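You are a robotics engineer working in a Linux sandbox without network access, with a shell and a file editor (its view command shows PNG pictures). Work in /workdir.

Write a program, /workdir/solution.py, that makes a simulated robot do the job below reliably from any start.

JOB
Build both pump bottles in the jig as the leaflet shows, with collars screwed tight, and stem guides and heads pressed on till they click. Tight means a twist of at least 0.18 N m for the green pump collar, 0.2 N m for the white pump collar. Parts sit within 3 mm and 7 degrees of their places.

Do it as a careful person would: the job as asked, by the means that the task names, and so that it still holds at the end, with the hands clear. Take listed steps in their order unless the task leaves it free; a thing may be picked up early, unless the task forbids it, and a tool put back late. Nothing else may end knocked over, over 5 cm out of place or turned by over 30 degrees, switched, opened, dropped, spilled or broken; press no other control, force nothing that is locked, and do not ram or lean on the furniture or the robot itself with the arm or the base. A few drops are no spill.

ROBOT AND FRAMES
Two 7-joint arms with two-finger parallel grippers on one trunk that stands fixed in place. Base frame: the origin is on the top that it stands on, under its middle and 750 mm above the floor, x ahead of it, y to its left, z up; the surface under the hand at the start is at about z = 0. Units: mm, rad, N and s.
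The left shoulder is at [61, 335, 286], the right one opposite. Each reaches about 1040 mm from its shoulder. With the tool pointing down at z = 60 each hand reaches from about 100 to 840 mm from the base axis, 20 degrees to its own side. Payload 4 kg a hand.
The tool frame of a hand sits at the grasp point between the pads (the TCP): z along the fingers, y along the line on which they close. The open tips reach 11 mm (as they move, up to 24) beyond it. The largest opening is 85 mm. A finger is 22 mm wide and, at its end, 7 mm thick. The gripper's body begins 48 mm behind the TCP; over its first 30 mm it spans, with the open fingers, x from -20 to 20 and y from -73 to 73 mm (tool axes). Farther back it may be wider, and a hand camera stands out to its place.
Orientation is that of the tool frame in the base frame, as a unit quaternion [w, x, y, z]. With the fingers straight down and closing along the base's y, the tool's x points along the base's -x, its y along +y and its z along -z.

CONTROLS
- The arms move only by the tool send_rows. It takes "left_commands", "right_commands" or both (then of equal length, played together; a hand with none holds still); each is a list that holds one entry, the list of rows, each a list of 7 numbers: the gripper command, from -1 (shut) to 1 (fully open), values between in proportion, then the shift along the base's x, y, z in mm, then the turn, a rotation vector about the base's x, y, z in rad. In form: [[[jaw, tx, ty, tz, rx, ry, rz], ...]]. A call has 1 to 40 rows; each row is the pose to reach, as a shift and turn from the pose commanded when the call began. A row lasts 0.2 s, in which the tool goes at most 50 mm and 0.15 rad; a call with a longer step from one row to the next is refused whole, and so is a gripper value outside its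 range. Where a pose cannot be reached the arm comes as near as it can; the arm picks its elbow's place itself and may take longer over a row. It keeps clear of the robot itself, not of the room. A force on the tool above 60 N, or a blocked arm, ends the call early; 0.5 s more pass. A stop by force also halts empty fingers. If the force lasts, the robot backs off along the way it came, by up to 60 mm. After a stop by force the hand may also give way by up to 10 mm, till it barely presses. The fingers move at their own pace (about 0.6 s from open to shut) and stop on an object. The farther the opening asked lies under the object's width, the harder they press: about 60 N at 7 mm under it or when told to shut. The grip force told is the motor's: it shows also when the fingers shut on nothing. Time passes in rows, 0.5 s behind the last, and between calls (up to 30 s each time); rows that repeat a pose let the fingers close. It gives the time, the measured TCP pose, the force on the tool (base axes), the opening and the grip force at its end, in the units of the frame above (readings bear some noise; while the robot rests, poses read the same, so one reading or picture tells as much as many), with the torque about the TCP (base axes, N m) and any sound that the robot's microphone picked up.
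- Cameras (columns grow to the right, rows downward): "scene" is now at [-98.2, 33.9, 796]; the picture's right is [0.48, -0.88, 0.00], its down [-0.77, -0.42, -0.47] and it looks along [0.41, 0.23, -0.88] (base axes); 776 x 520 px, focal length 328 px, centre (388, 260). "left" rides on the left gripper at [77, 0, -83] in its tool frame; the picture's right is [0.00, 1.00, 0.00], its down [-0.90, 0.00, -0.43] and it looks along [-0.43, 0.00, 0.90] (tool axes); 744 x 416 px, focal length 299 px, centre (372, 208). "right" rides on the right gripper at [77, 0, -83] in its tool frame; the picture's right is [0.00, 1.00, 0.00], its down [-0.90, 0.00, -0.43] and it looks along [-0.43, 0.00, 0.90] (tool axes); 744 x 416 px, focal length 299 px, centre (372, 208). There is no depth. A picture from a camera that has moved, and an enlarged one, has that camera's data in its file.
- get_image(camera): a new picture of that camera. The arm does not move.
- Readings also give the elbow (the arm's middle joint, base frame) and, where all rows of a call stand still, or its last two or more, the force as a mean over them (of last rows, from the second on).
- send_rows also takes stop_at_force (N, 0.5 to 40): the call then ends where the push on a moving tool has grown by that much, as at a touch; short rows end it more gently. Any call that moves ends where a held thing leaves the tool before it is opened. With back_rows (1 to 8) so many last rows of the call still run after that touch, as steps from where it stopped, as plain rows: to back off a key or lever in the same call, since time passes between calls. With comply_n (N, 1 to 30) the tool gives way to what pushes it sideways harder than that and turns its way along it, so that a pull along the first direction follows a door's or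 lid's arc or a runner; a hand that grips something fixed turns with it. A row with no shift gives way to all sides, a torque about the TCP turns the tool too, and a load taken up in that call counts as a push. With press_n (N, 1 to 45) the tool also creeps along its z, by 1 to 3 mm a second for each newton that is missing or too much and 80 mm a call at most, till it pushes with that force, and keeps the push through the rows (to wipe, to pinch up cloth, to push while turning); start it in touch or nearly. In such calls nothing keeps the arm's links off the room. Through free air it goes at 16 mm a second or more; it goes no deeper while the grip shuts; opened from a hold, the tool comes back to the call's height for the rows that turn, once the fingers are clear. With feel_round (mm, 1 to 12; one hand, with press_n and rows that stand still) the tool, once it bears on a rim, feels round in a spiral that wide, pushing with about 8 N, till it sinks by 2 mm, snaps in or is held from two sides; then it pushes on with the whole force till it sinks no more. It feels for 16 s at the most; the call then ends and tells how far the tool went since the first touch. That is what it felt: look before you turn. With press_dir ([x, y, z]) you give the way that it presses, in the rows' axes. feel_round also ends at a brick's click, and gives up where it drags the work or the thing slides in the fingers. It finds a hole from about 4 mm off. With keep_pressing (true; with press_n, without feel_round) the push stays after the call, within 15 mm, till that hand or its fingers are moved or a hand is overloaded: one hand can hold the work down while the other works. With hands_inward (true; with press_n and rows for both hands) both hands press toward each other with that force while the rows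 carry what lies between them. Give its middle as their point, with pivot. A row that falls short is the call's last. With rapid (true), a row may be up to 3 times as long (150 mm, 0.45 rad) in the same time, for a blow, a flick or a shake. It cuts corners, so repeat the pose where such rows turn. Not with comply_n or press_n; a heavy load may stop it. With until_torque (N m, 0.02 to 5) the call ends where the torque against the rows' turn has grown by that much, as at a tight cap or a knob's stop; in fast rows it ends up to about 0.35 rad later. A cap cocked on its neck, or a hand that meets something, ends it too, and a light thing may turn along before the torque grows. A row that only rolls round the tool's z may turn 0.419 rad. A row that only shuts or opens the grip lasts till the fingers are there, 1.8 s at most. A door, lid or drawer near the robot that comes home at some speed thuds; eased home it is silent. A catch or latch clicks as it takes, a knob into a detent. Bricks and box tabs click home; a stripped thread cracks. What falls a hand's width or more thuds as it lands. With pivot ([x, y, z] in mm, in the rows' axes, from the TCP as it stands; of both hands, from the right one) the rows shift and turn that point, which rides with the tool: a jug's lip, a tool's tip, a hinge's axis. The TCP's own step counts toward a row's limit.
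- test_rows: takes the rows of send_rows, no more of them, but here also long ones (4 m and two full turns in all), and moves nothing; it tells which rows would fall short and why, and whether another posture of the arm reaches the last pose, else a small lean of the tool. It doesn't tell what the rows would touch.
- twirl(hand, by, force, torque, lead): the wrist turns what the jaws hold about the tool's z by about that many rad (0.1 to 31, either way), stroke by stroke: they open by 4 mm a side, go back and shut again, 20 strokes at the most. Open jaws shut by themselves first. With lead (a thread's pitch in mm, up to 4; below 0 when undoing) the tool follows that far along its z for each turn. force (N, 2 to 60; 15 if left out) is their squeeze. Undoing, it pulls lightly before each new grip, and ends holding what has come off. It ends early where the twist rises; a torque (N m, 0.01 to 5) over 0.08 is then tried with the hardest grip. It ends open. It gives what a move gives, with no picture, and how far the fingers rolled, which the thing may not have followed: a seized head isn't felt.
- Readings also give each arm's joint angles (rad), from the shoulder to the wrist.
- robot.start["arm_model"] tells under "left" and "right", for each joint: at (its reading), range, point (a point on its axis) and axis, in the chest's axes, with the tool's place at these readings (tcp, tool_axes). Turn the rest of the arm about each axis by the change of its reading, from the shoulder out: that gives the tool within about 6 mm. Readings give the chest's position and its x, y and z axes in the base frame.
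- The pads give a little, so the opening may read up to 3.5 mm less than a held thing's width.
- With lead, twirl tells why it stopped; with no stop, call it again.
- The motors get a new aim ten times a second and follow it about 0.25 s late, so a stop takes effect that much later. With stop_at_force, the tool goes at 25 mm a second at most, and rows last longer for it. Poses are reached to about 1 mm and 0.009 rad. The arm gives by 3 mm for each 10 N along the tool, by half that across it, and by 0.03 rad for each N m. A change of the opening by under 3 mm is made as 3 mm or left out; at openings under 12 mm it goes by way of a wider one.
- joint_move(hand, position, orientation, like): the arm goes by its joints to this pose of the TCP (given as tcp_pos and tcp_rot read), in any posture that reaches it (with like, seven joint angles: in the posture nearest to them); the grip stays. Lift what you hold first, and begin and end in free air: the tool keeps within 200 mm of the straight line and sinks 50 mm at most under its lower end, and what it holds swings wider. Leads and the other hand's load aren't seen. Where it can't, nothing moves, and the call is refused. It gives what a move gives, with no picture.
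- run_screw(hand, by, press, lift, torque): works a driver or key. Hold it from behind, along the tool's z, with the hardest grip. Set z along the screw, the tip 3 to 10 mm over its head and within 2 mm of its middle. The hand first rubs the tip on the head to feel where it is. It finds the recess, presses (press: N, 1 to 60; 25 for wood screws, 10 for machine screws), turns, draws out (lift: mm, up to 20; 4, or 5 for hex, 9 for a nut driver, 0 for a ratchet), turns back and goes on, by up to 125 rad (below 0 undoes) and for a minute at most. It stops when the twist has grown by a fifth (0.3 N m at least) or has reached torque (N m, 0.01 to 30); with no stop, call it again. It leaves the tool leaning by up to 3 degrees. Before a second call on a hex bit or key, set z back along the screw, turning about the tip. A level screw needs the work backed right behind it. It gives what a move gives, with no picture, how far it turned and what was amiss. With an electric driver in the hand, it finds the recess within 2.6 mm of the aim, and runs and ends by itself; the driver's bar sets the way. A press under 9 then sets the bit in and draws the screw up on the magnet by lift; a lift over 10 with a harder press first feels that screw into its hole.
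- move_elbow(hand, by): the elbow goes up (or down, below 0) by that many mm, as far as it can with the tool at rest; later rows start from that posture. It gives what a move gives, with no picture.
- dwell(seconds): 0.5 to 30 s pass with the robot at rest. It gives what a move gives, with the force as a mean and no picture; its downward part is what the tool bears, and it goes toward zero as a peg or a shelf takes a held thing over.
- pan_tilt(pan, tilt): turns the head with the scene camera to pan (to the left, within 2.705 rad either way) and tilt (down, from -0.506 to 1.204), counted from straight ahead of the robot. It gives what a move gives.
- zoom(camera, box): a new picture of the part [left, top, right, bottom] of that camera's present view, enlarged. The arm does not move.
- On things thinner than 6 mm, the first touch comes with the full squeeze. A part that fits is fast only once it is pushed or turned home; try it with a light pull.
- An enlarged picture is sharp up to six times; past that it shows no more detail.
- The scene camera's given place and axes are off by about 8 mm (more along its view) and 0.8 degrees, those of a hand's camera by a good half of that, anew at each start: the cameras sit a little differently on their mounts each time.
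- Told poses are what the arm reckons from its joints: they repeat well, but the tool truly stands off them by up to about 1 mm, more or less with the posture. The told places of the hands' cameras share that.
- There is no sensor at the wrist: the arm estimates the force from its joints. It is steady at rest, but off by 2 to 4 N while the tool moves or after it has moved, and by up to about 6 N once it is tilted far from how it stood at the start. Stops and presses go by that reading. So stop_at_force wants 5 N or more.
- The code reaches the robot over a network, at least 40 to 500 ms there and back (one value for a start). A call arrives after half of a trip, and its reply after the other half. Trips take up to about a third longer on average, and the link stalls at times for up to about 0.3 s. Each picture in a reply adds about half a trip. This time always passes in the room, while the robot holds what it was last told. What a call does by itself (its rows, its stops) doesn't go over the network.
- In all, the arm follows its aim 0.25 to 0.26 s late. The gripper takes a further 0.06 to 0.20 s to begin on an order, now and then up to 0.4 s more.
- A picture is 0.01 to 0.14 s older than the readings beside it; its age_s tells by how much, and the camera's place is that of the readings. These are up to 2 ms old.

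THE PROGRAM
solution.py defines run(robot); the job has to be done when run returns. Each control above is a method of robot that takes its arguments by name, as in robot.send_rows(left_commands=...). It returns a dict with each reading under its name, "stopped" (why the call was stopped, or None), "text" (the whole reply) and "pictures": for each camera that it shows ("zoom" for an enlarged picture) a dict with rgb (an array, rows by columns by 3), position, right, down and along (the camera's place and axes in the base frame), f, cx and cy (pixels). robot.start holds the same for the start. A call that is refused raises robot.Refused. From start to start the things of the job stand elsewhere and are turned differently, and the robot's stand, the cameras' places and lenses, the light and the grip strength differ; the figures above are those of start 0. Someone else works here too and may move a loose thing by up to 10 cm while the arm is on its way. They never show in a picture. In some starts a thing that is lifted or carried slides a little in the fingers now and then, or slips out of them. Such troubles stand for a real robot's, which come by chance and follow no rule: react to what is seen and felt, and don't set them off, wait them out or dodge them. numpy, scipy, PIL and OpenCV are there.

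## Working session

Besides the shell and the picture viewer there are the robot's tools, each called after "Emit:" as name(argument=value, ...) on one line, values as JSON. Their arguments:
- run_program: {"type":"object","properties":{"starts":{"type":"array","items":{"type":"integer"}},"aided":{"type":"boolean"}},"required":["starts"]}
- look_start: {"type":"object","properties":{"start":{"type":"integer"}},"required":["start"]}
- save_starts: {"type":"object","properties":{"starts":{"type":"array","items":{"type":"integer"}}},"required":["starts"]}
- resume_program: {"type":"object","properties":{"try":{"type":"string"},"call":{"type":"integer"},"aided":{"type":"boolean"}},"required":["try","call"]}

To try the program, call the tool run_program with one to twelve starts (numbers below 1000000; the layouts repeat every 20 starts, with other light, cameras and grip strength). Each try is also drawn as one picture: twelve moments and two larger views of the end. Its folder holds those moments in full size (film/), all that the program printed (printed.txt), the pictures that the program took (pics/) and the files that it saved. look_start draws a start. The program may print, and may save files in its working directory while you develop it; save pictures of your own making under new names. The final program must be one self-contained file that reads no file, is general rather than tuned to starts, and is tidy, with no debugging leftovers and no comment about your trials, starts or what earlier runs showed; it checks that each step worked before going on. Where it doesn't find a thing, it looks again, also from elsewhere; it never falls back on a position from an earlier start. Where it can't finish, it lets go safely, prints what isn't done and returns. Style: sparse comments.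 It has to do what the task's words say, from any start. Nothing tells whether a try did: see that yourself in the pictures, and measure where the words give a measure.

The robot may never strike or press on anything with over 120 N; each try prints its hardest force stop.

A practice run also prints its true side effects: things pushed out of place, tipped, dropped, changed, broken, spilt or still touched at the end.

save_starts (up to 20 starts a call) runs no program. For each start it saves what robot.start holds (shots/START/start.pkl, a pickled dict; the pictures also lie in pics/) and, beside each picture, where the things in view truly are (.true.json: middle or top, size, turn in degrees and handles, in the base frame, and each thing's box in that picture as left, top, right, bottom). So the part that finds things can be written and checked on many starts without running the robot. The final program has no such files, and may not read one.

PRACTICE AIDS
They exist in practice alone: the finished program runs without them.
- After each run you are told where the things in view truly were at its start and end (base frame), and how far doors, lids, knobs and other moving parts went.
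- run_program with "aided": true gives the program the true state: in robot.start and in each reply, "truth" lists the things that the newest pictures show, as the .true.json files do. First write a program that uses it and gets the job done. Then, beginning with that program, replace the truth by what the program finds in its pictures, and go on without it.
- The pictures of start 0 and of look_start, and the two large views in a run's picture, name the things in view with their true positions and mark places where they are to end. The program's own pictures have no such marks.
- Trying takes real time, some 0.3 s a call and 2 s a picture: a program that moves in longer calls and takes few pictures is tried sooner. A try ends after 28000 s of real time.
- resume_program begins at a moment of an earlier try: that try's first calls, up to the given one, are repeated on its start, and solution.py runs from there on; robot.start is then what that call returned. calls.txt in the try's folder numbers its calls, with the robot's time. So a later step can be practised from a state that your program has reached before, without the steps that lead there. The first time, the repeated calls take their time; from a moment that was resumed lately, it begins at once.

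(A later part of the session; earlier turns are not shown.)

```bash
cd /workdir; cat src/g_room.py
```

```text
# ---------------------------------------------------------------- finding the way round the work

COLOURS = ('blue', 'green'), ('brown', 'white')
SMALL_PARTS, TALL_PARTS, PATCH = vec(70, -195, 0), vec(60, 175, 0), vec(150, 125)
BOARD_HALF, PEGS = vec(122, 62), ((-100, 5.5, 14), (-60, 4.2, 19), (-20, 8, 19), (100, 4, 19))
ROUGH_BLOCKS = {    # to be kept clear of, from the jig's middle
    'parts board': [((-200, -400, 0), (300, -90, 70))],
    'rack': [((-130, 90, 0), (300, 400, 145))],
    'clutter': [((-45, -1400, 0), (900, -440, 20)), ((-45, -1400, 0), (900, -450, 75)), ((80, -1400, 0), (900, -468, 135)),
                ((340, -1400, 0), (900, -430, 270)), ((-110, -1400, 0), (900, -700, 270))]}


class Pump:
    """A socket of the jig and what has been put into it."""

    def __init__(self, glass, trim, socket):
        self.glass, self.trim = glass, trim
        self.parts = {SOCKET: Part(SOCKET, glass, socket.copy())}
        self.axis = socket[:2].copy()
        self.turned, self.twist, self.tight = 0., 0., False

    def model(self, kind):
        colours = {BOTTLE: self.glass, CHAMBER: 'cream', PISTON: 'cream', BALL: 'steel', SPRING: 'steel'}
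        return Part(kind, colours.get(kind, self.trim), bare=CHAMBER_BARE * (kind is CHAMBER))

    def fitted(self, kind, axes):
        """The part as it looks when it has just been put in."""
        foot = vec(*self.axis, kind.rest if kind is COLLAR else kind.seat)
        return Part(kind, self.model(kind).colour, foot, axes, {CHAMBER: CHAMBER_BARE, PISTON: 32.}.get(kind, 0.))

    def shift(self, shift):
        self.axis = self.axis + shift[:2]
        for part in self.parts.values():
            part.foot = part.foot + shift


class Bench:
    """Both arms, and what is known of the things round them."""

    def __init__(self, robot):
        self.robot, self.readings = robot, dict(robot.start)
        self.arms = [Arm(robot, side, self.readings) for side in SHOULDER]
        self.left, self.right = self.arms
        self.fixed = [block((-300, -1200, -200), (1200, 1200, 0)), Rod(vec(0, 0, 0), vec(0, 0, 130), 65),
                      Rod(vec(0, 0, 0), vec(-40, 0, 850), 45)]
        self.fixed += [Rod(s * vec(1, 1, 0), s + 30 * UP, 58) for s in SHOULDER.values()]
        self.fittings, self.loose, self.pumps, self.pedestals = {}, [], [], []
        self.last_seen, self.fallen, self.vanished = {}, set(), []
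        self.jig_doubted = self.jig_checked = False
        self.warmth = -.27

    def other(self, arm):
        return self.arms[arm is self.left]

    def known(self):
        return self.loose + [part for pump in self.pumps for part in pump.parts.values() if part.kind is not SOCKET]

    def ceiling(self):
        """The height over which things are carried."""
        return max([141] + [part.points()[:, 2].max() for part in self.known()]) + 18

    def solids(self, arm=None, without=()):
        things = self.fixed + [s for group in self.fittings.values() for s in group]
        things += [s for part in self.known() if part not in without for s in part.solids()]
        return things + (self.other(arm).solids() if arm else [])

    def make_way(self, arm):
        self.other(arm).park(self.solids(self.other(arm)))

    def set_jig(self, sockets):
        self.sockets, self.jig = sockets, sockets.mean(0) * vec(1, 1, 0)
        along = unit(sockets[0] - sockets[1])
        self.jig_axes = np.stack([np.cross(along, UP), along, UP], 1)
        self.spout_axes = self.jig_axes @ about(2, np.pi / 2)
        self.fittings['jig'] = [Box(self.jig + UP * JIG_TOP / 2, self.jig_axes, (50.5, 90.5, JIG_TOP / 2))]

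    def find_jig(self):
        """Finds the jig, the wall and the leaflet roughly, with the head's camera."""
        view = View(self.robot.start['pictures']['scene'])
        pan, tilt = self.readings['head pan, tilt']
        for turned in (0, .35, -.35, None):
            sockets = find_rings(view, vec(300, 100, 0), 500, 2.)
            if sockets is not None:
                break
            if turned is None:
                raise Trouble('the jig is not to be seen')
            if not turned:
                for arm in self.arms:
                    arm.park(self.solids(arm))
            self.robot.pan_tilt(pan=pan + turned, tilt=tilt)
            view = View(self.robot.get_image(camera='scene')['pictures']['scene'])
        self.set_jig(sockets)
        (_, wall, into_wall), (_, leaflet, into_leaflet) = room_borders(view, self.jig)
        axes = np.stack([into_wall, np.cross(UP, into_wall), UP], 1)
        self.fittings['wall'] = [Box(wall + 195 * into_wall, axes, (200, 1500, 1500))]
        axes = np.stack([into_leaflet, np.cross(UP, into_leaflet), UP], 1) @ about(1, .38)
        self.fittings['leaflet'] = [Box(leaflet + 292 * axes[:, 0], axes, (300, 900, 310))]
        for name, blocks in ROUGH_BLOCKS.items():
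            self.fittings[name] = [block(self.jig + low, self.jig + high) for low, high in blocks]

    def bounds(self):
        """The solids in which no part can lie; the wall and the leaflet are only roughly known."""
        (wall,), (leaflet,) = self.fittings['wall'], self.fittings['leaflet']
        fences = [Box(box.centre + doubt * box.R[:, 0], box.R, box.half) for box, doubt in ((wall, 40), (leaflet, 18))]
        parts = [solid for part in self.known() for solid in part.solids()]
        return self.fixed + fences + self.fittings['jig'] + self.fittings['clutter'] + parts

    def calibrate(self, arm):
        """Fits the camera's mounting and the jig's place to views of the two rings."""
        self.make_way(arm)
        views, edges = [], []
        roll = np.pi / 2 if arm is self.left else -np.pi / 2
        for way, shift in ((1, -115), (1, 55), (-1, 55), (-1, -115), (0, -80), (0, 30), (2, -30)):
            arm.vantage(self.jig + vec(0, shift, JIG_TOP), 235, UP, [way * roll], self.solids(arm))
            view = arm.look(self.jig + grid([-65, 65], [-105, 105], [JIG_TOP]).reshape(-1, 3) @ self.jig_axes.T)
            rough = find_rings(view, self.jig, 140, 1.)
            note('cal', arm.side, arm.p, arm.joints(), rough is not None)  #dbg
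            if rough is None:
                continue
            views.append(view)
            edges.append([ring_edge(view, centre) for centre in rough])
            if len(views) >= 4:
                arm.first_view.correct(fit_rings(views[-4:], edges[-4:], rough)[1])
                sockets, correction, misfit = fit_rings(views[-4:], edges[-4:], rough, more=pad_misfit(arm.first_view, arm.first_gap))
                if misfit < .5 and abs(correction).max() < 25:
                    self.set_jig(sockets)
                    bare = sockets.mean(0) + grid([-44, -40, 40, 44], [-6, 0, 6], [0]).reshape(-1, 3) @ self.jig_axes.T
                    arm.correction = correction
                    arm.cast = np.median([tones(view.rectified(bare)) for view in views], (0, 1)) * vec(0, 1, 1)
                    note('fit', sockets[:, :2].ravel(), correction, arm.cast, round(misfit, 3))  #dbg
                    return
        raise Trouble(f'the {arm.side} camera does not see the jig well')

    def follow_jig(self, arm):
        """Where there is doubt, looks whether the jig has been moved; what stands in it goes along."""
        if not self.jig_doubted:
            return
        self.jig_doubted, self.jig_checked = False, True
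        self.make_way(arm)
        arm.vantage(self.jig + JIG_TOP * UP, 380, UP, ALL_ROUND[::4], self.solids(arm))
        view = arm.look(self.jig + grid([-200, 200], [-200, 200], [JIG_TOP]).reshape(-1, 3))
        rough = find_rings(view, self.jig, 230, 1.)
        if rough is not None:
            sockets, _, misfit = fit_rings([view], [[ring_edge(view, centre) for centre in rough]], rough, arm.correction)
            note('jig', sockets - self.sockets, misfit)  #dbg
            if misfit < .8 and norm(sockets - self.sockets).max() > 2:
                for pump, shift in zip(self.pumps, sockets - self.sockets):
                    pump.shift(shift)
                self.set_jig(sockets)

    def views_of(self, arm, centre, half):
        """Pictures of a level patch from four sides."""
        self.make_way(arm)
        corners, views = centre + grid([-half[0], half[0]], [-half[1], half[1]], [0]).reshape(-1, 3), []
        for azimuth in np.radians([-45, 45, 135, -135]):
            arm.vantage(centre, max(2.6 * half[1], 230) + centre[2] / 2, unit(UP + .55 * heading(azimuth)), [0, np.pi], self.solids(arm))
            views.append(develop(arm.look(corners), centre, self.warmth))
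        return views

    def find_board(self, views, centre):
        """Finds the parts board by its outline; its pedestals bear the balls, and colours are judged against it."""
        span = np.arange(-250, 250, 1.)
        X = grid(centre[0] + span, centre[1] + span, [BOARD_TOP])[:, :, 0]
        mask, matches = np.float32(hull(views, 'not wood', X) * (abs(self.jig[1] - 200 - X[..., 1]) < 200)), []
        for axes in about(2, np.radians(np.arange(-12, 12.1, .5))):
            beyond = (abs(grid(np.arange(-145, 146), np.arange(-95, 96)) @ axes[:2, :2]) - BOARD_HALF).max(-1)
            within, round_it = (cv2.filter2D(mask, -1, np.float32(part / part.sum()), borderType=cv2.BORDER_CONSTANT)
                                for part in (beyond < 0, abs(beyond - 3) < 3))
            score = np.where(within > .93, within - round_it, 0)
            matches.append((score.max(), X.reshape(-1, 3)[score.argmax()] * vec(1, 1, 0), axes))
        score, middle, axes = max(matches, key=lambda match: match[0])
        note('board', middle, round(score, 2), np.degrees(rotvec(axes)[2]))  #dbg
        if score < .65:
            return
        places = {x: [middle + axes @ vec(x, y, 0) for y in (-35, 25)] for x, _, _ in PEGS}
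        self.fittings['parts board'] = [Box(middle, axes, (*BOARD_HALF, BOARD_TOP))]
        self.fittings['pegs'] = [Rod(foot, foot + top * UP, radius) for x, radius, top in PEGS for foot in places[x]]
        self.pedestals = [foot + BALL_FOOT * UP for foot in places[PEGS[0][0]]]
        top = middle + grid(*[np.arange(10 - half, half - 9, 4) for half in BOARD_HALF], [BOARD_TOP]).reshape(-1, 3) @ axes.T
        self.warmth = np.percentile([sample(view.tones, view.project(top)) @ vec(0, 1, -1) for view in views], 35)
        note('warmth', round(self.warmth, 3))  #dbg
        for view in views:
            develop(view, centre, self.warmth)

    def find_rack(self):
        """Places the rack by the chambers that hang in it."""
        feet = [part.foot * vec(1, 1, 0) for part in self.loose if part.kind is CHAMBER and lean(part.R[:, 2]) < .2]
        if len(feet) == 2 and abs(norm(feet[0] - feet[1]) - 70) < 4:
            along, middle = unit(feet[0] - feet[1]), (feet[0] + feet[1]) / 2
            axes = np.stack([np.cross(along, UP), along, UP], 1)
            self.fittings['rack'] = [Box(middle + (RACK_TOP - 3) * UP, axes, (30, 70, 3))]
            self.fittings['rack posts'] = [Box(middle + axes @ vec(0, y, 62), axes, (28, 6, 62)) for y in (-62, 62)]
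        elif feet and 'rack posts' not in self.fittings:
            self.fittings['rack'] = [Rod(foot, foot + RACK_TOP * UP, 45) for foot in feet]

    def screens(self, without=()):
        boxes = self.fittings['jig'] + (self.fittings['rack'] if 'rack posts' in self.fittings else [])
        return boxes + [box for part in self.known() if part not in without for box in part.screens()]

    def missing(self, *kinds):
        """Models of the parts of these kinds whose place is not known."""
        models = [pump.model(kind) for pump in self.pumps for kind in ORDER]
        for part in self.known() + [arm.held for arm in self.arms if arm.held]:
            models.remove(next(model for model in models if str(model) == str(part)))
        return [model for model in models if model.kind in kinds]

    def at_place(self, part):
        return [other for other in self.loose if norm(other.middle() - part.middle()) < 5]

    def forget(self, part, taken=False):
        """Notes that a loose part is no longer at its place."""
        self.loose = [other for other in self.loose if other not in self.at_place(part)]
        self.last_seen[part.kind] = part.middle()
        self.vanished += [part] * (not taken)

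    def suspicion(self, part):
        """How often such a part has been found gone from this place."""
        return sum(other.kind is part.kind and norm(other.middle() - part.middle()) < 8 for other in self.vanished)

    def survey(self, centre, kinds, tumbled=False):
        """Looks over a patch of the table for the missing parts of some kinds, and for those that have left it."""
        tall = tumbled or BOTTLE in kinds or CHAMBER in kinds
        arm = self.left if centre[1] > self.jig[1] - 60 else self.right
        views = self.views_of(arm, vec(*centre[:2], 70 if tall else 15), PATCH)
        self.find_board(views, centre)
        for part in self.loose:
            screens = self.screens([part])
            if (abs(part.middle() - centre)[:2] < PATCH).all() and (support(part, views, screens)[1] > 15).sum() > 2:
                if rating(refined(part, views, screens), views, screens) < .3 and part.kind is not BALL:
                    note('gone', part, part.foot)  #dbg
                    self.forget(part)
                    kinds = [*kinds, part.kind]
        if self.missing(BALL) and BALL in kinds:
            self.find_balls(views)
        low, high = vec(*centre[:2] - PATCH - 45, 1), vec(*centre[:2] + PATCH + 45, 200 if tumbled else 146 if tall else 64)
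        for group in ([CHAMBER], [kind for kind in ORDER if kind not in (CHAMBER, BALL)]):
            solids = self.bounds()
            found = search(self.missing(*set(group) & set(kinds)), views, low, high, solids, self.screens(), tumbled)
            self.admit([part for part in found if self.borne(part, solids)])
            self.find_rack()
        for model in self.missing(*kinds) if tumbled else ():
            if model.kind is BALL:
                self.find_strays(views, centre)
            elif model.colour in ('white', 'cream') and (abs(self.jig - centre)[:2] < PATCH).all():
                self.find_on_jig(views, model)

    def borne(self, part, solids):
        """Whether a part so placed would neither stick in something nor float."""
        X = part.points()
        stuck = min(clearance(X, 0, solids), part.lowest()) < -3.5
        return not stuck and (part.lowest() < CHAMBER_FOOT + 3 or clearance(X, 0, self.solids()) < 3)

    def admit(self, found):
        """Takes the likeliest of the parts found for the missing ones."""
        for part in found:
            part.score -= .15 * self.suspicion(part)
        self.found = found  #dbg
        for part in sorted(found, key=lambda part: -part.score + .3 * (part.kind is SPRING)):
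            wanted = str(part) in map(str, self.missing(part.kind))
            if wanted and part.score > .45 and not any(overlap(part, other) or overlap(other, part) for other in self.loose):
                note('found', part, part.foot, part.R[:, 2], round(part.score, 2))  #dbg
                self.loose.append(part)
                for box in self.fittings['leaflet']:
                    box.centre = box.centre + max(5 - box.distance(part.points()).min(), 0) * box.R[:, 0]

    def find_balls(self, views):
        screens = self.screens()
        for part in [refined(Part(BALL, 'steel', foot), views, screens) for foot in self.pedestals]:
            note('ball', part.foot, rating(part, views, screens))  #dbg
            likely = rating(part, views, screens) >= .25 * (self.suspicion(part) + (BALL in self.last_seen))
            if self.missing(BALL) and likely and not any(overlap(part, other) for other in self.loose):
                self.loose.append(part)

    def find_strays(self, views, centre):
        """Looks for balls that have rolled over the table, the board or the jig."""
        X = vec(*centre[:2], BALL.height / 2) + grid(*[np.arange(-half, half, 1.5) for half in PATCH + 60], [0]).reshape(-1, 3)
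        for name, top in (('parts board', BOARD_TOP), ('jig', JIG_TOP)):
            X[clearance(X[:, None], 0, self.fittings[name]) < 0] += top * UP
        X = X[clearance(X[:, None], 0, self.bounds() + self.fittings['parts board'] + self.fittings.get('pegs', [])) > 2.5]
        scores, found = ball_scores(views, X, self.screens()), []
        for _ in range(5):
            near = norm(X - X[scores.argmax()]) < 10
            middle = np.average(X[near], 0, np.maximum(scores[near] - .8 * scores.max(), 1e-9))
            found.append(Part(BALL, 'steel', middle - BALL.height / 2 * UP))
            found[-1].score, scores[near] = ramp(scores.max(), 0, .17), 0
        note('strays', [(part.foot, round(part.score, 2)) for part in found])  #dbg
        self.admit(found)

    def find_on_jig(self, views, model):
        """Looks for a pale part on the pale jig, by the edges that the jig and the pumps do not account for."""
        lines = [self.jig + grid([-50, 50], [-90, 90], heights).reshape(-1, 3) @ self.jig_axes.T for heights in ([JIG_TOP], [0, JIG_TOP])]
        lines += [socket + radius * CIRCLE for socket in self.sockets for radius in (RING_RADIUS, 33, 30)]
        bodies = [part.foot + piece @ part.R.T for part in self.known() for piece in part.kind.pieces]
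        blanks, screens = [blanked(view, lines, bodies) for view in views], self.screens()
        places = self.jig + grid(np.arange(-50, 51, 2), np.arange(-90, 91, 2), [JIG_TOP]).reshape(-1, 3) @ self.jig_axes.T
        found = [refined(guess, views, screens) for guess in outlined(model, blanks, places[cdist(places, self.sockets).min(1) > 32], 8)]
        for part in found:
            part.score = np.median(sharpness(part, views, screens)) - .2
        self.admit([part for part in found if self.borne(part, self.bounds())])

    def hunt(self, kind, patches=None):
        """Looks for the missing parts of a kind, where one was last seen and then farther round."""
        usual, opposite = self.jig + ([TALL_PARTS, SMALL_PARTS] if kind in (BOTTLE, CHAMBER) else [SMALL_PARTS, TALL_PARTS])
        centres = [self.last_seen.get(kind, usual), usual, self.jig + vec(30, 0, 0)]
        centres += [usual + shift for shift in (vec(-130, 0, 0), vec(130, 0, 0), (usual - self.jig) * vec(0, .6, 0))]
        centres += [opposite, self.jig + vec(-130, 60, 0), vec(140, -130, 0)]
        for k, centre in enumerate(centres[:patches]):
            if self.missing(kind):
                try:
                    self.survey(centre, [kind], k > 0 or kind in self.fallen)
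                except Trouble as trouble:
                    print(trouble)

    def free_spots(self, near):
        """A few bare places on the table with room round them and away from the pumps, and their costs."""
        X = self.jig + grid(np.arange(-80, 201, 20), np.arange(-340, 100, 20), [0]).reshape(-1, 3)
        room = clearance(X[:, None] + 3 * UP, 0, self.solids()[1:], 70.)
        apart = np.min([norm(X[:, :2] - pump.axis) for pump in self.pumps], 0)
        cost = (70 - room) / 10 + np.maximum(150 - apart, 0) / 20 + norm((X - near)[:, :2]) / 150 + 99 * (room < 35)
        chosen = []
        for i in cheapest(cost, 200)[0]:
            if len(chosen) < 4 and all(norm(X[i] - X[k]) > 70 for k in chosen):
                chosen.append(i)
        return X[chosen], cost[chosen]

    def explore(self):
        self.find_jig()
        rough = self.jig
        self.calibrate(self.right)
        for box in (box for name in ('wall', 'leaflet', *ROUGH_BLOCKS) for box in self.fittings[name]):
            box.centre = box.centre + self.jig - rough
        self.pumps = [Pump(glass, trim, socket) for (glass, trim), socket in zip(COLOURS, self.sockets)]
        self.survey(self.jig + SMALL_PARTS, ORDER[2:])
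        self.calibrate(self.left)
        self.survey(self.jig + TALL_PARTS, ORDER[:2])
```

```bash
cd /workdir; grep -n "felt\|wobbled\|TROUBLE\|fell short" runs/037_start456/out.txt | sed -n 1,70p; cat tmp/lc.py; cat src/spy.py
```

```text
38:[66 203s] TROUBLE 
45:[94 277s]    felt [0. 0.] [ 0.01 -0.17] 8.1 [ 0.5 -2.6 -0.7]
51:[115 316s]    felt [0. 0.] [-0.24  0.17] 8.0 [ 0.  -3.4  0.6]
57:[136 353s]    felt [0. 0.] [0.49 0.4 ] 16.1 [-1.6 -0.7  2.2]
63:[157 393s]    felt [0. 0.] [0.65 0.09] 16.2 [-0.5 -2.2  0.4]
70:[175 420s] TROUBLE 
80:[202 475s]    felt [0. 0.] [-0.11  0.14] 143.8 [ 0.3 -1.2 -1. ]
88:[219 500s] TROUBLE 
99:[246 544s]    felt [0. 0.] [-0.01 -0.03] 142.4 [ 0.  -0.7  0. ]
105:[266 601s]    felt [0. 0.] [-0.14  0.19] 128.8 [-0.2 -1.4  0.7]
110:[286 646s]    felt [0. 0.] [-0.35 -0.03] 129.2 [ 0.6 -0.3  0.6]
116:[306 705s]    felt [0. 0.] [-0.23  0.15] 113.3 [-0.7  0.   4. ]
122:[328 753s]    felt [0. 0.] [-0.22  0.31] 113.5 [-0.3 -0.8  4.5]
128:[350 786s]    felt [0. 0.] [-0.03  0.2 ] 129.3 [ 1.2 -0.2  0.1]
129:[351 789s]    wobbled [  0.19   0.53 129.2 ] [1.6 0.9 4.4]
130:[354 793s]    felt [-0.23 -0.6 ] [-0.19 -0.38] 129.3 [ 1.2  1.5 -0.6]
131:[355 796s]    wobbled [ -0.21  -0.51 129.1 ] [0.1 0.1 5.2]
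132:[358 800s]    felt [0.5  0.61] [0.23 0.28] 129.1 [-0.5 -1.3  0.6]
133:[359 803s]    wobbled [  0.45   0.67 129.  ] [0.6 0.2 6.5]
134:[362 806s]    felt [0.81 0.98] [0.5  0.82] 129.2 [1.6 0.3 1. ]
135:[363 809s]    wobbled [  0.57   0.85 129.1 ] [-1.2 -1.6  3.7]
136:[366 814s]    felt [-0.64 -0.98] [-0.51 -1.09] 129.4 [-1.1 -0.9 -0.4]
137:[367 816s]    wobbled [ -0.56  -0.78 129.1 ] [0.6 0.1 6.7]
138:[370 820s]    felt [-0.93  0.28] [-1.54 -0.19] 127.9 [ 0.7  0.  -0.4]
139:[371 823s]    wobbled [ -0.54  -0.09 129.2 ] [1.4 1.1 4.6]
140:[374 827s]    felt [ 0.9  -0.66] [ 0.12 -0.48] 129.0 [-0.1  0.8  0.5]
141:[375 830s]    wobbled [  0.76   0.32 129.  ] [-0.2 -1.5  6.3]
142:the right hand did not get through (it fell short)
143:[378 833s] TROUBLE 
146:[386 846s]    felt [0. 0.] [-0.46  0.47] 121.1 [ 1.  -0.1  1.4]
172:[507 1053s]    felt [0. 0.] [-0.08 -0.08] 121.2 [ 0.7 -2.6  1.6]
198:[612 1240s]    felt [0. 0.] [ 0.2  -0.12] 135.3 [-0.8 -4.5  1.4]
209:[635 1285s]    felt [0. 0.] [ 0.58 -0.89] 135.0 [ 0.1 -2.7  0.4]
220:[659 1323s]    felt [0. 0.] [0.37 0.08] 165.5 [-0.2 -1.4  5.1]
232:[687 1377s]    felt [0. 0.] [0.39 0.58] 166.5 [-0.4 -0.1  2.1]
import pickle,numpy as np,sys
np.set_printoptions(precision=2,suppress=True,linewidth=200)
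L=pickle.load(open(f'runs/{sys.argv[1]}/log.pkl','rb')); side=sys.argv[2]
for i in range(int(sys.argv[3]),int(sys.argv[4])):
    n,k,r=L[i]
    if isinstance(r,str): print(i,n,r); continue
    rows=k.get(side+'_commands')
    T=[(t['name'],np.round(t['centre'],1).tolist(),round(t.get('tilt') or 0,1)) for t in r.get('truth') or [] if len(sys.argv)>5 and sys.argv[5] in t['name'] and t['centre'][2]>75]
    print(i,n,None if not rows else (len(rows[0]),np.array(rows[0][-1])),[a for a in k if a in('stop_at_force','press_n')],r.get(side+'_tcp_pos'),r.get(side+'_ft_force'),(r.get('stopped') or '')[:30],T)

import sys, pickle, time, traceback
np.set_printoptions(precision=2, suppress=True, linewidth=220)
_spy = None
def note(*a):
    print('[%d %.0fs]' % (len(_spy.log), _spy.now) if _spy else '', *a, flush=True)
class Spy:
    def __init__(s, robot):
        s._r = robot; s.start = robot.start; s.Refused = robot.Refused; s.now = 0
        s.log = [('start', {}, s._slim(robot.start))]; s.truth = {}
    def _slim(s, r):
        r = dict(r)
        r['pictures'] = {k: {a: b for a, b in p.items() if a != 'rgb'} for k, p in (r.get('pictures') or {}).items()}
        return r
    def __getattr__(s, name):
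        f = getattr(s._r, name)
        def g(**k):
            try: r = f(**k)
            except s.Refused as e:
                s.log.append((name, k, str(e))); raise
            s.log.append((name, k, s._slim(r))); s.now = r.get('time', s.now)
            x = [l for l in r['text'].split('\n') if l.startswith('heard') or l.startswith('stopped') and 'asked' not in l or 'leant' in l]
            if x: note('   TEXT', name, x)
            return r
        return g
_run = run
def run(robot):
    global _spy
    so = sys.stdout; sys.stdout = open('out.txt', 'w'); _spy = Spy(robot); t0 = time.process_time()
    try: _run(_spy)
    except Exception: traceback.print_exc(file=sys.stdout)
    finally:
        note('cpu %.0f' % (time.process_time() - t0))
        pickle.dump(_spy.log, open('log.pkl', 'wb')); sys.stdout.close(); sys.stdout = so
        print(''.join(l[:200] for l in open('out.txt').readlines()[-2:]))
```

```bash
cd /workdir; cat src/a_geom.py src/c_parts.py
```

```text
"""Builds both pump bottles in the jig, following the leaflet."""
import copy
from contextlib import suppress
from dataclasses import dataclass
from itertools import islice, product

import cv2
import numpy as np
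from scipy import ndimage
from scipy.optimize import least_squares
from scipy.spatial.distance import cdist
from scipy.spatial.transform import Rotation

UP = np.array([0., 0., 1.])


class Trouble(Exception):
    """A step did not go as planned."""


# ---------------------------------------------------------------- geometry

def vec(*values):
    return np.array(values, float)


def norm(v):
    return np.linalg.norm(v, axis=-1)


def unit(v):
    return v / np.maximum(norm(v), 1e-9)[..., None]


def heading(angle):
    return np.stack([np.cos(angle), np.sin(angle), 0 * np.asarray(angle)], -1)


def turn(rotvec):
    rotvec = np.asarray(rotvec, float)
    return Rotation.from_rotvec(rotvec.reshape(-1, 3)).as_matrix().reshape(rotvec.shape + (3,))


def about(axis, angle):
    return turn(np.asarray(angle, float)[..., None] * np.eye(3)[axis])


def rotvec(R):
    return Rotation.from_matrix(R).as_rotvec()


def swing(a, b):
    """The smallest turn that takes direction a to direction b."""
    cross = np.cross(a, b)
    return turn(unit(cross + 1e-7 * vec(1, 0, 0)) * np.arctan2(norm(cross), (a * b).sum(-1))[..., None])


def lean(axis):
    return np.arccos(np.clip(axis[..., 2], -1, 1))


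def wrap(angle):
    return (angle + np.pi) % (2 * np.pi) - np.pi


def grid(*axes):
    return np.stack(np.meshgrid(*axes, indexing='ij'), -1).astype(float)


def apply(R, v):
    return (R @ v[..., None])[..., 0]


def cheapest(cost, count):
    """Indices of the lowest costs; 99 and more means impossible."""
    order = np.argsort(cost, axis=None)[:count]
    return np.unravel_index(order[cost.flat[order] < 99], cost.shape)


def outside(q):
    return norm(np.maximum(q, 0)) + np.minimum(q.max(-1), 0)


class Box:
    def __init__(self, centre, R, half):
        self.centre, self.R, self.half = centre, R, vec(*half)
        self.size = norm(self.half)

    def distance(self, X):
        return outside(abs((X - self.centre) @ self.R) - self.half)

    def hides(self, eye, X):
        """Whether the box lies between the eye and each point."""
        start, ray = (eye - self.centre) @ self.R, (X - eye) @ self.R + 1e-9
        a, b = (-self.half - start) / ray, (self.half - start) / ray
        return np.maximum(np.minimum(a, b).max(-1), 0) < np.minimum(np.maximum(a, b).min(-1), 1)


class Rod:
    """A cylinder from a to b, grown all round by pad."""

    def __init__(self, a, b, radius, pad=0.):
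        self.centre, self.axis, self.half = (a + b) / 2, unit(b - a), norm(b - a) / 2
        self.radius, self.pad = radius, pad
        self.size = np.hypot(self.half, radius) + pad

    def distance(self, X):
        d = X - self.centre
        along = d @ self.axis
        across = np.sqrt(np.maximum((d * d).sum(-1) - along ** 2, 0))
        return outside(np.stack([across - self.radius, abs(along) - self.half], -1)) - self.pad


def ball(centre, radius):
    return Rod(centre, centre + UP / 1000, 0, radius)


def block(low, high):
    low, high = vec(*low), vec(*high)
    return Box((low + high) / 2, np.eye(3), (high - low) / 2)


def clearance(X, radii, solids, cap=25.):
    """Least distance of each set of spheres (..., n, 3) from the solids."""
    flat, r = X.reshape(-1, 3), np.broadcast_to(radii, X.shape[:-1]).ravel()
    least = np.full(len(flat), cap)
    square = (flat * flat).sum(1)
    for s in solids:
        near = np.flatnonzero(square - 2 * flat @ s.centre + s.centre @ s.centre < (s.size + r + cap) ** 2)
        least[near] = np.minimum(least[near], s.distance(flat[near]) - r[near])
    return least.reshape(X.shape[:-1]).min(-1)


def tightness(room):
    """The cost of passing so near to something; the margins may be used up where there is no other way."""
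    return np.maximum(14 - room, 0) / 8 + np.maximum(-room, 0) + 99 * (room < -5)


# ---------------------------------------------------------------- the arms' shape and reach

UPPER_ARM, FOREARM, HAND = 420.8, 314.4, 309.5
SHOULDER = {'left': vec(60, 330, 285.8), 'right': vec(60, -330, 285.8)}
JOINT_SIGNS = {'left': vec(-1, 1, 1, 1, 1, 1, 1), 'right': vec(1, 1, -1, 1, -1, 1, -1)}
PAD_HALF = 11.


def tip_reach(gap):
    return np.sqrt(57.15 ** 2 - (gap / 2 - 5.85) ** 2) - 32.85


def finger_points(gap):
    face = [(2.5, 0), (7.5, .2), (10, 2), (10.8, 4.8), (PAD_HALF, 12.5)] + [(x, back) for x in (4, PAD_HALF) for back in (8, 18, 28)]
    return np.array([(i * x, j * (gap / 2 + y), tip_reach(gap) - back) for x, back in face
                     for y in ((0, 7, 14) if back > 7 else (0, 3.5, 7)) for i in (-1, 1) for j in (-1, 1)])


def hand_spheres(gap):
    """Centres in the tool frame and radii, margins included."""
    link, knuckle = vec(gap / 2 + 19, tip_reach(gap) - 48), vec(48 + gap / 12, -66 - gap / 5)
    paired = [(0, *link, 20), (0, *(link + knuckle) / 2, 21), (0, *knuckle, 23), (0, 12, -68, 25), (58, 22, -145, 31)]
    single = [(0, 0, -105, 44), (0, 0, -145, 44), (-41, 0, -92, 27), (-41, 0, -112, 27), (77, 0, -94, 30)]
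    single += [(0, 0, -z, 50) for z in (190, 230, 270, HAND)]
    rows = np.array(single + paired + [(x, -y, z, r) for x, y, z, r in paired])
    return rows[:, :3], rows[:, 3]


def arm_spheres(side, elbow, wrist):
    upper = [SHOULDER[side] + f * (elbow - SHOULDER[side]) for f in (.4, .6, .8, 1)]
    lower = [elbow + f * (wrist - elbow) for f in (.25, .5, .75)]
    return np.stack(upper + lower, -2), vec(55, 55, 60, 68, 58, 50, 50)


def forward(side, u):
    """Tool place, tool axes, elbow and wrist for joint angles u."""
    upper = about(2, u[..., 0]) @ about(1, u[..., 1])
    lower = upper @ about(2, u[..., 2]) @ about(1, u[..., 3])
    R = lower @ about(2, u[..., 4]) @ about(1, u[..., 5]) @ about(2, u[..., 6] - np.pi)
    elbow = SHOULDER[side] + UPPER_ARM * upper[..., 2]
    wrist = elbow + FOREARM * lower[..., 2]
    return wrist + HAND * R[..., 2], R, elbow, wrist


def inverse(side, p, R, swivel):
    """Joint angles with the elbow swung to the left by swivel, and the margin to the arm's limits in mm."""
    w = p - HAND * R[..., 2] - SHOULDER[side]
    d = norm(w)
    along = (d * d + UPPER_ARM ** 2 - FOREARM ** 2) / (2 * d)
    out = np.sqrt(np.maximum(UPPER_ARM ** 2 - along ** 2, 1))
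    left = unit(np.cross(UP, w))
    e = along[..., None] * unit(w) + out[..., None] * (np.cos(swivel) * np.cross(unit(w), left) + np.sin(swivel) * left)
    back = np.where((unit(e[..., :2]) * unit(w[..., :2])).sum(-1) < -.3, -1, 1)
    u1, u2 = np.arctan2(back * e[..., 1], back * e[..., 0]), back * lean(unit(e))
    upper = about(2, u1) @ about(1, u2)
    f = unit(apply(upper.swapaxes(-1, -2), w - e))
    u3, u4 = np.arctan2(f[..., 1], f[..., 0]), lean(f)
    M = (upper @ about(2, u3) @ about(1, u4)).swapaxes(-1, -2) @ R @ about(2, np.pi)
    flip = np.where(abs(np.arctan2(M[..., 1, 2], M[..., 0, 2])) > 2.2, -1, 1)
    u5, u6 = np.arctan2(flip * M[..., 1, 2], flip * M[..., 0, 2]), flip * lean(M[..., 2])
    u7 = np.arctan2(flip * M[..., 2, 1], -flip * M[..., 2, 0])
    u = np.stack([u1, u2, u3, u4, u5, u6, u7], -1)
    joints = (vec(2.6, 2.1, 2.6, 9, 2.6, 1.95, 2.9) - abs(u)).min(-1)
    return u, np.minimum.reduce([d - 246, 730 - d, 100 * joints, 100 * (abs(u6) - .2)])


def awkwardness(u):
    """Grows where the arm winds itself up or leans back over its shoulder."""
    return np.maximum(abs(u[..., [0, 2, 4]]) - vec(1.4, .9, 1.3), 0).sum(-1) + 2 * np.maximum(-u[..., 1], 0)


def finger_boxes(p, R, gap):
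    """What the fingers hide from their own camera."""
    tip = tip_reach(gap)
    blocks = [((gap / 2 + 3.5, tip - 20), (PAD_HALF + .4, 3.9, 20.4)), ((gap / 2 + 10, tip - 28), (PAD_HALF, 5, 22)),
              ((gap / 2 + 22, tip - 55), (17, 22, 22))]
    return [Box(p + R @ vec(0, side * y, z), R, half) for (y, z), half in blocks for side in (-1, 1)]
# ---------------------------------------------------------------- the parts

CIRCLE = heading(np.linspace(0, 2 * np.pi, 48, endpoint=False))


def lathe(*profile):
    """Points of a convex solid of revolution, from pairs of height and radius."""
    return np.concatenate([r * CIRCLE + z * UP for z, r in profile])


@dataclass
class Hold:
    """Where the fingers go on a part; heights count from the end that is away from the hand."""
    width: float
    levels: tuple       # how far down the fingers may come, the best first
    top: float          # how far up the part has that width
    slants: tuple       # of the hand against the part's axis


@dataclass(eq=False)
class Kind:
    """A shape in its own frame: the origin at its foot, z along its axis, x along a spout."""
    name: str
    pieces: list        # convex, for its outline
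    rods: list          # from, to and radius, for keeping clear of it
    hold: Hold          # from the top, for putting it in
    entry: float        # its foot's height over the table where it may first touch the pump,
    rest: float         # where it is put down
    seat: float         # and where it ends
    heels: tuple = ()   # holds from the foot, for turning it over
    mouth: float = 0.   # the radii of its openings, at the top and at the foot
    cavity: float = 0.
    poses: tuple = ()   # which way is up when it has fallen over

    def __post_init__(self):
        self.height, self.width = max(piece[:, 2].max() for piece in self.pieces), self.hold and self.hold.width


SPOUT = np.array([(x, side * y, z) for x, y, low, high in ((8, 8.3, 18.5, 21), (17, 5.3, 18, 21.5), (36.8, 2.5, 17.2, 20))
                  for side in (-1, 1) for z in (low, high)])
SPHERE = [(4.4 - 4.4 * np.cos(a), 4.4 * np.sin(a)) for a in np.linspace(.2, np.pi - .2, 9)]
SQUARE, ANY = (0, .2), (0, .25, .5, .8, 1.08, 1.32, 1.57)
SIDE = vec(1, 0, 0)
BELLY = Hold(58, (55, 70), 119, ANY)

BOTTLE = Kind('bottle', [lathe((0, 26), (3, 29), (88, 29), (95, 26.5), (100, 21), (104, 12)), lathe((104, 12), (122, 12))],
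              [(0, 94, 29), (94, 103, 24), (103, 122, 12)], Hold(24, (106.5, 110), 122, ANY[:5]), 36, 8, 8,
              heels=(BELLY,), mouth=12, poses=(SIDE,))
CHAMBER = Kind('chamber', [lathe((0, 3), (57, 3)), lathe((57, 4.2), (62.5, 4.2)), lathe((62.5, 4.2), (72, 9.8), (126, 9.8)),
                           lathe((113, 12), (116, 12))], [(0, 62, 4), (62, 126, 9.8), (113, 116, 12)],
               Hold(19.6, (117.5,), 126, ANY[:5]), 70, 17, 17,
               heels=(Hold(19.6, (28, 20), 54, ANY), Hold(6, (76, 96), 126, ANY[4:])), mouth=8.2, poses=(vec(1, 0, .04),))
BALL = Kind('ball', [lathe(*SPHERE)], [(0, 8.8, 4.4)], Hold(8.8, (2,), 8.8, (0, .3, .6)), 146, 84.6, 84.6)
SPRING = Kind('spring', [lathe((.5, 6.8), (29.5, 6.8))], [(0, 30, 6.8)], Hold(13.6, (15, 18, 12, 8.5), 30, ANY), 146, 90, 90,
              poses=(SIDE,))
PISTON = Kind('piston', [lathe((0, 4), (45, 4)), lathe((6, 7.8), (16.5, 7.8)), lathe((45, 3.2), (54, 3.2))],
              [(0, 54, 4), (6, 16.5, 7.8)], Hold(8, (31.5, 35, 26, 20), 45, ANY), 145, 114, 114,
              heels=(Hold(15.6, (32, 36), 48, ANY),), mouth=2, poses=(vec(1, 0, -.12),))
COLLAR = Kind('collar', [lathe((0, 14.65), (17, 14.65), (18.5, 13.5))], [(0, 18.5, 14.6)],
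              Hold(29.1, (6, 9.5), 17, SQUARE), 146, 121, 114.5,
              heels=(Hold(29.1, (10.5,), 18.5, ANY),), mouth=10.3, cavity=13, poses=(SIDE, -UP))
GUIDE = Kind('guide', [lathe((0, 11.8), (11, 11.8), (12, 10.9))], [(0, 12, 11.8)], Hold(23.6, (4, 6), 11.5, SQUARE), 171, 135, 134,
             heels=(Hold(23.6, (6,), 12, ANY),), mouth=4.4, cavity=10, poses=(SIDE, -UP))
HEAD = Kind('head', [lathe((0, 5.4), (8.5, 5.4)), lathe((8.5, 10.8), (18, 10.8)), lathe((18.4, 12.2), (21, 11.1), (22, 6)),
                     SPOUT[:8], SPOUT[4:]], [(0, 8.5, 5.4), (8.5, 22, 12)], Hold(24, (11, 14.5), 21, SQUARE), 171, 166, 159.5,
            heels=(Hold(10.8, (15,), 22, ANY),), cavity=3.1, poses=(vec(-.26, .95, .16), vec(-.26, -.95, .16), -UP))
SOCKET = Kind('socket', [lathe((0, RING_RADIUS))], [], None, 0, JIG_TOP, JIG_TOP)
ORDER = BOTTLE, CHAMBER, BALL, SPRING, PISTON, COLLAR, GUIDE, HEAD
RACK_TOP, CHAMBER_BARE, NECK, MOUTH = 128., 113., 130., 143.
BOARD_TOP, BALL_FOOT, HEAD_FOOT, CHAMBER_FOOT = 6., 13.1, 12., 15.


class Part:
    """A part, or a guess at one; its outline counts only from the height bare upward."""

    def __init__(self, kind, colour, foot=np.zeros(3), R=np.eye(3), bare=0.):
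        self.kind, self.colour, self.foot, self.R, self.bare = kind, colour, foot, R, bare
        self.score = 0.

    def __str__(self):
        return f'{self.colour} {self.kind.name}' if self.colour in ('blue', 'brown', 'green', 'white') else self.kind.name

    def at(self, height):
        return self.foot + height * self.R[:, 2]

    def middle(self):
        return self.at((self.kind.height + self.bare) / 2)

    def points(self):
        P = np.concatenate(self.kind.pieces)
        return self.foot + P[P[:, 2] >= self.bare] @ self.R.T

    def lowest(self):
        return self.foot[2] + (np.concatenate(self.kind.pieces) @ self.R[2]).min()

    def solids(self):
        rods = [Rod(self.at(low), self.at(high), r) for low, high, r in self.kind.rods]
        if self.kind is HEAD:
            rods.append(Rod(self.at(19), self.at(18) + 37 * self.R[:, 0], 4.5))
        return rods

    def spheres(self):
        rows = [(*self.at(h), r + 2) for low, high, r in self.kind.rods for h in np.linspace(low + r / 2, high, 2 + int((high - low) / 25))]
        rows = np.array(rows + [(*self.at(19) + 28 * self.R[:, 0], 11)] * (self.kind is HEAD))
        return rows[:, :3], rows[:, 3]

    def carried(self, p, R):
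        """A copy, taken from the frame at p with axes R into the outer one."""
        return Part(self.kind, self.colour, p + R @ self.foot, R @ self.R)

    def flipped(self):
        return Part(self.kind, self.colour, self.at(self.kind.height), self.R @ about(0, np.pi))

    def settlings(self):
        """The turns that would bring it to each of the attitudes in which it rests on a level."""
        roll = np.eye(3) if self.kind is HEAD else about(2, np.arctan2(self.R[2, 1], self.R[2, 0]))
        return rotvec(swing(unit(np.array([UP, *self.kind.poses])) @ (self.R @ roll).T, UP))

    def screens(self):
        """Boxes that stand for it where it hides something."""
        boxes = [Box(self.at((low + high) / 2), self.R, (.9 * r, .9 * r, (high - low) / 2)) for low, high, r in self.kind.rods]
        return boxes + ([Box(self.at(19) + 23 * self.R[:, 0], self.R, (14, 6, 3))] if self.kind is HEAD else [])

    def outline(self, view, screens=()):
        """Points on its visible outline, their pixels, outward normals, and which of them rim an opening."""
        clouds = [self.foot + piece @ self.R.T for piece in self.kind.pieces]
        above = (view.eye - self.foot) @ self.R[:, 2]
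        if self.kind.mouth and above > self.kind.height + 30:
            clouds.append(self.at(self.kind.height) + self.kind.mouth * CIRCLE @ self.R.T)
        elif self.kind.cavity and above < -30:
            clouds.append(self.foot + self.kind.cavity * CIRCLE @ self.R.T)
        hulls = []
        for X in clouds:
            uv = view.project(X)
            order = cv2.convexHull(uv.astype(np.float32), returnPoints=False)[:, 0]
            order = np.r_[order, order[0]]
            step = np.diff(uv[order], axis=0)
            hulls.append((X[order], uv[order], unit(step[:, ::-1] * vec(1, -1)), np.r_[0, np.cumsum(norm(step))]))
        scale, rows = view.scale(self.middle()), []
        spacing = scale * (1 + (self.kind.height - self.bare) / 50)
        for k, (X, uv, normals, run) in enumerate(hulls):
            at = np.arange(spacing / 2, run[-1], spacing)
            edge = np.searchsorted(run, at) - 1
            share = ((at - run[edge]) / np.diff(run)[edge])[:, None]
            points = X[edge] + share * (X[edge + 1] - X[edge])
            pixels, inner = view.project(points), k == len(self.kind.pieces)
            keep = (points - self.foot) @ self.R[:, 2] >= self.bare - .1
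            for j, (_, corners, outward, _) in enumerate(hulls[:len(self.kind.pieces)]):
                if j != k and not inner:
                    keep &= (pixels @ outward.T - (corners[:-1] * outward).sum(1)).max(1) > .4 * scale
            rows.append((points[keep], pixels[keep], normals[edge][keep], np.full(keep.sum(), inner)))
        X, uv, n, inner = (np.concatenate(column) for column in zip(*rows))
        keep = view.shows(uv, 1.5 * scale)
        beside = X + .7 * n @ view.axes[:, :2].T
        for screen in (*view.screens, *screens):
            if norm(np.cross(screen.centre - view.eye, unit(self.middle() - view.eye))) < screen.size + self.kind.height / 2 + 30:
                keep &= ~screen.hides(view.eye, beside)
        return X[keep], uv[keep], n[keep], inner[keep]
```

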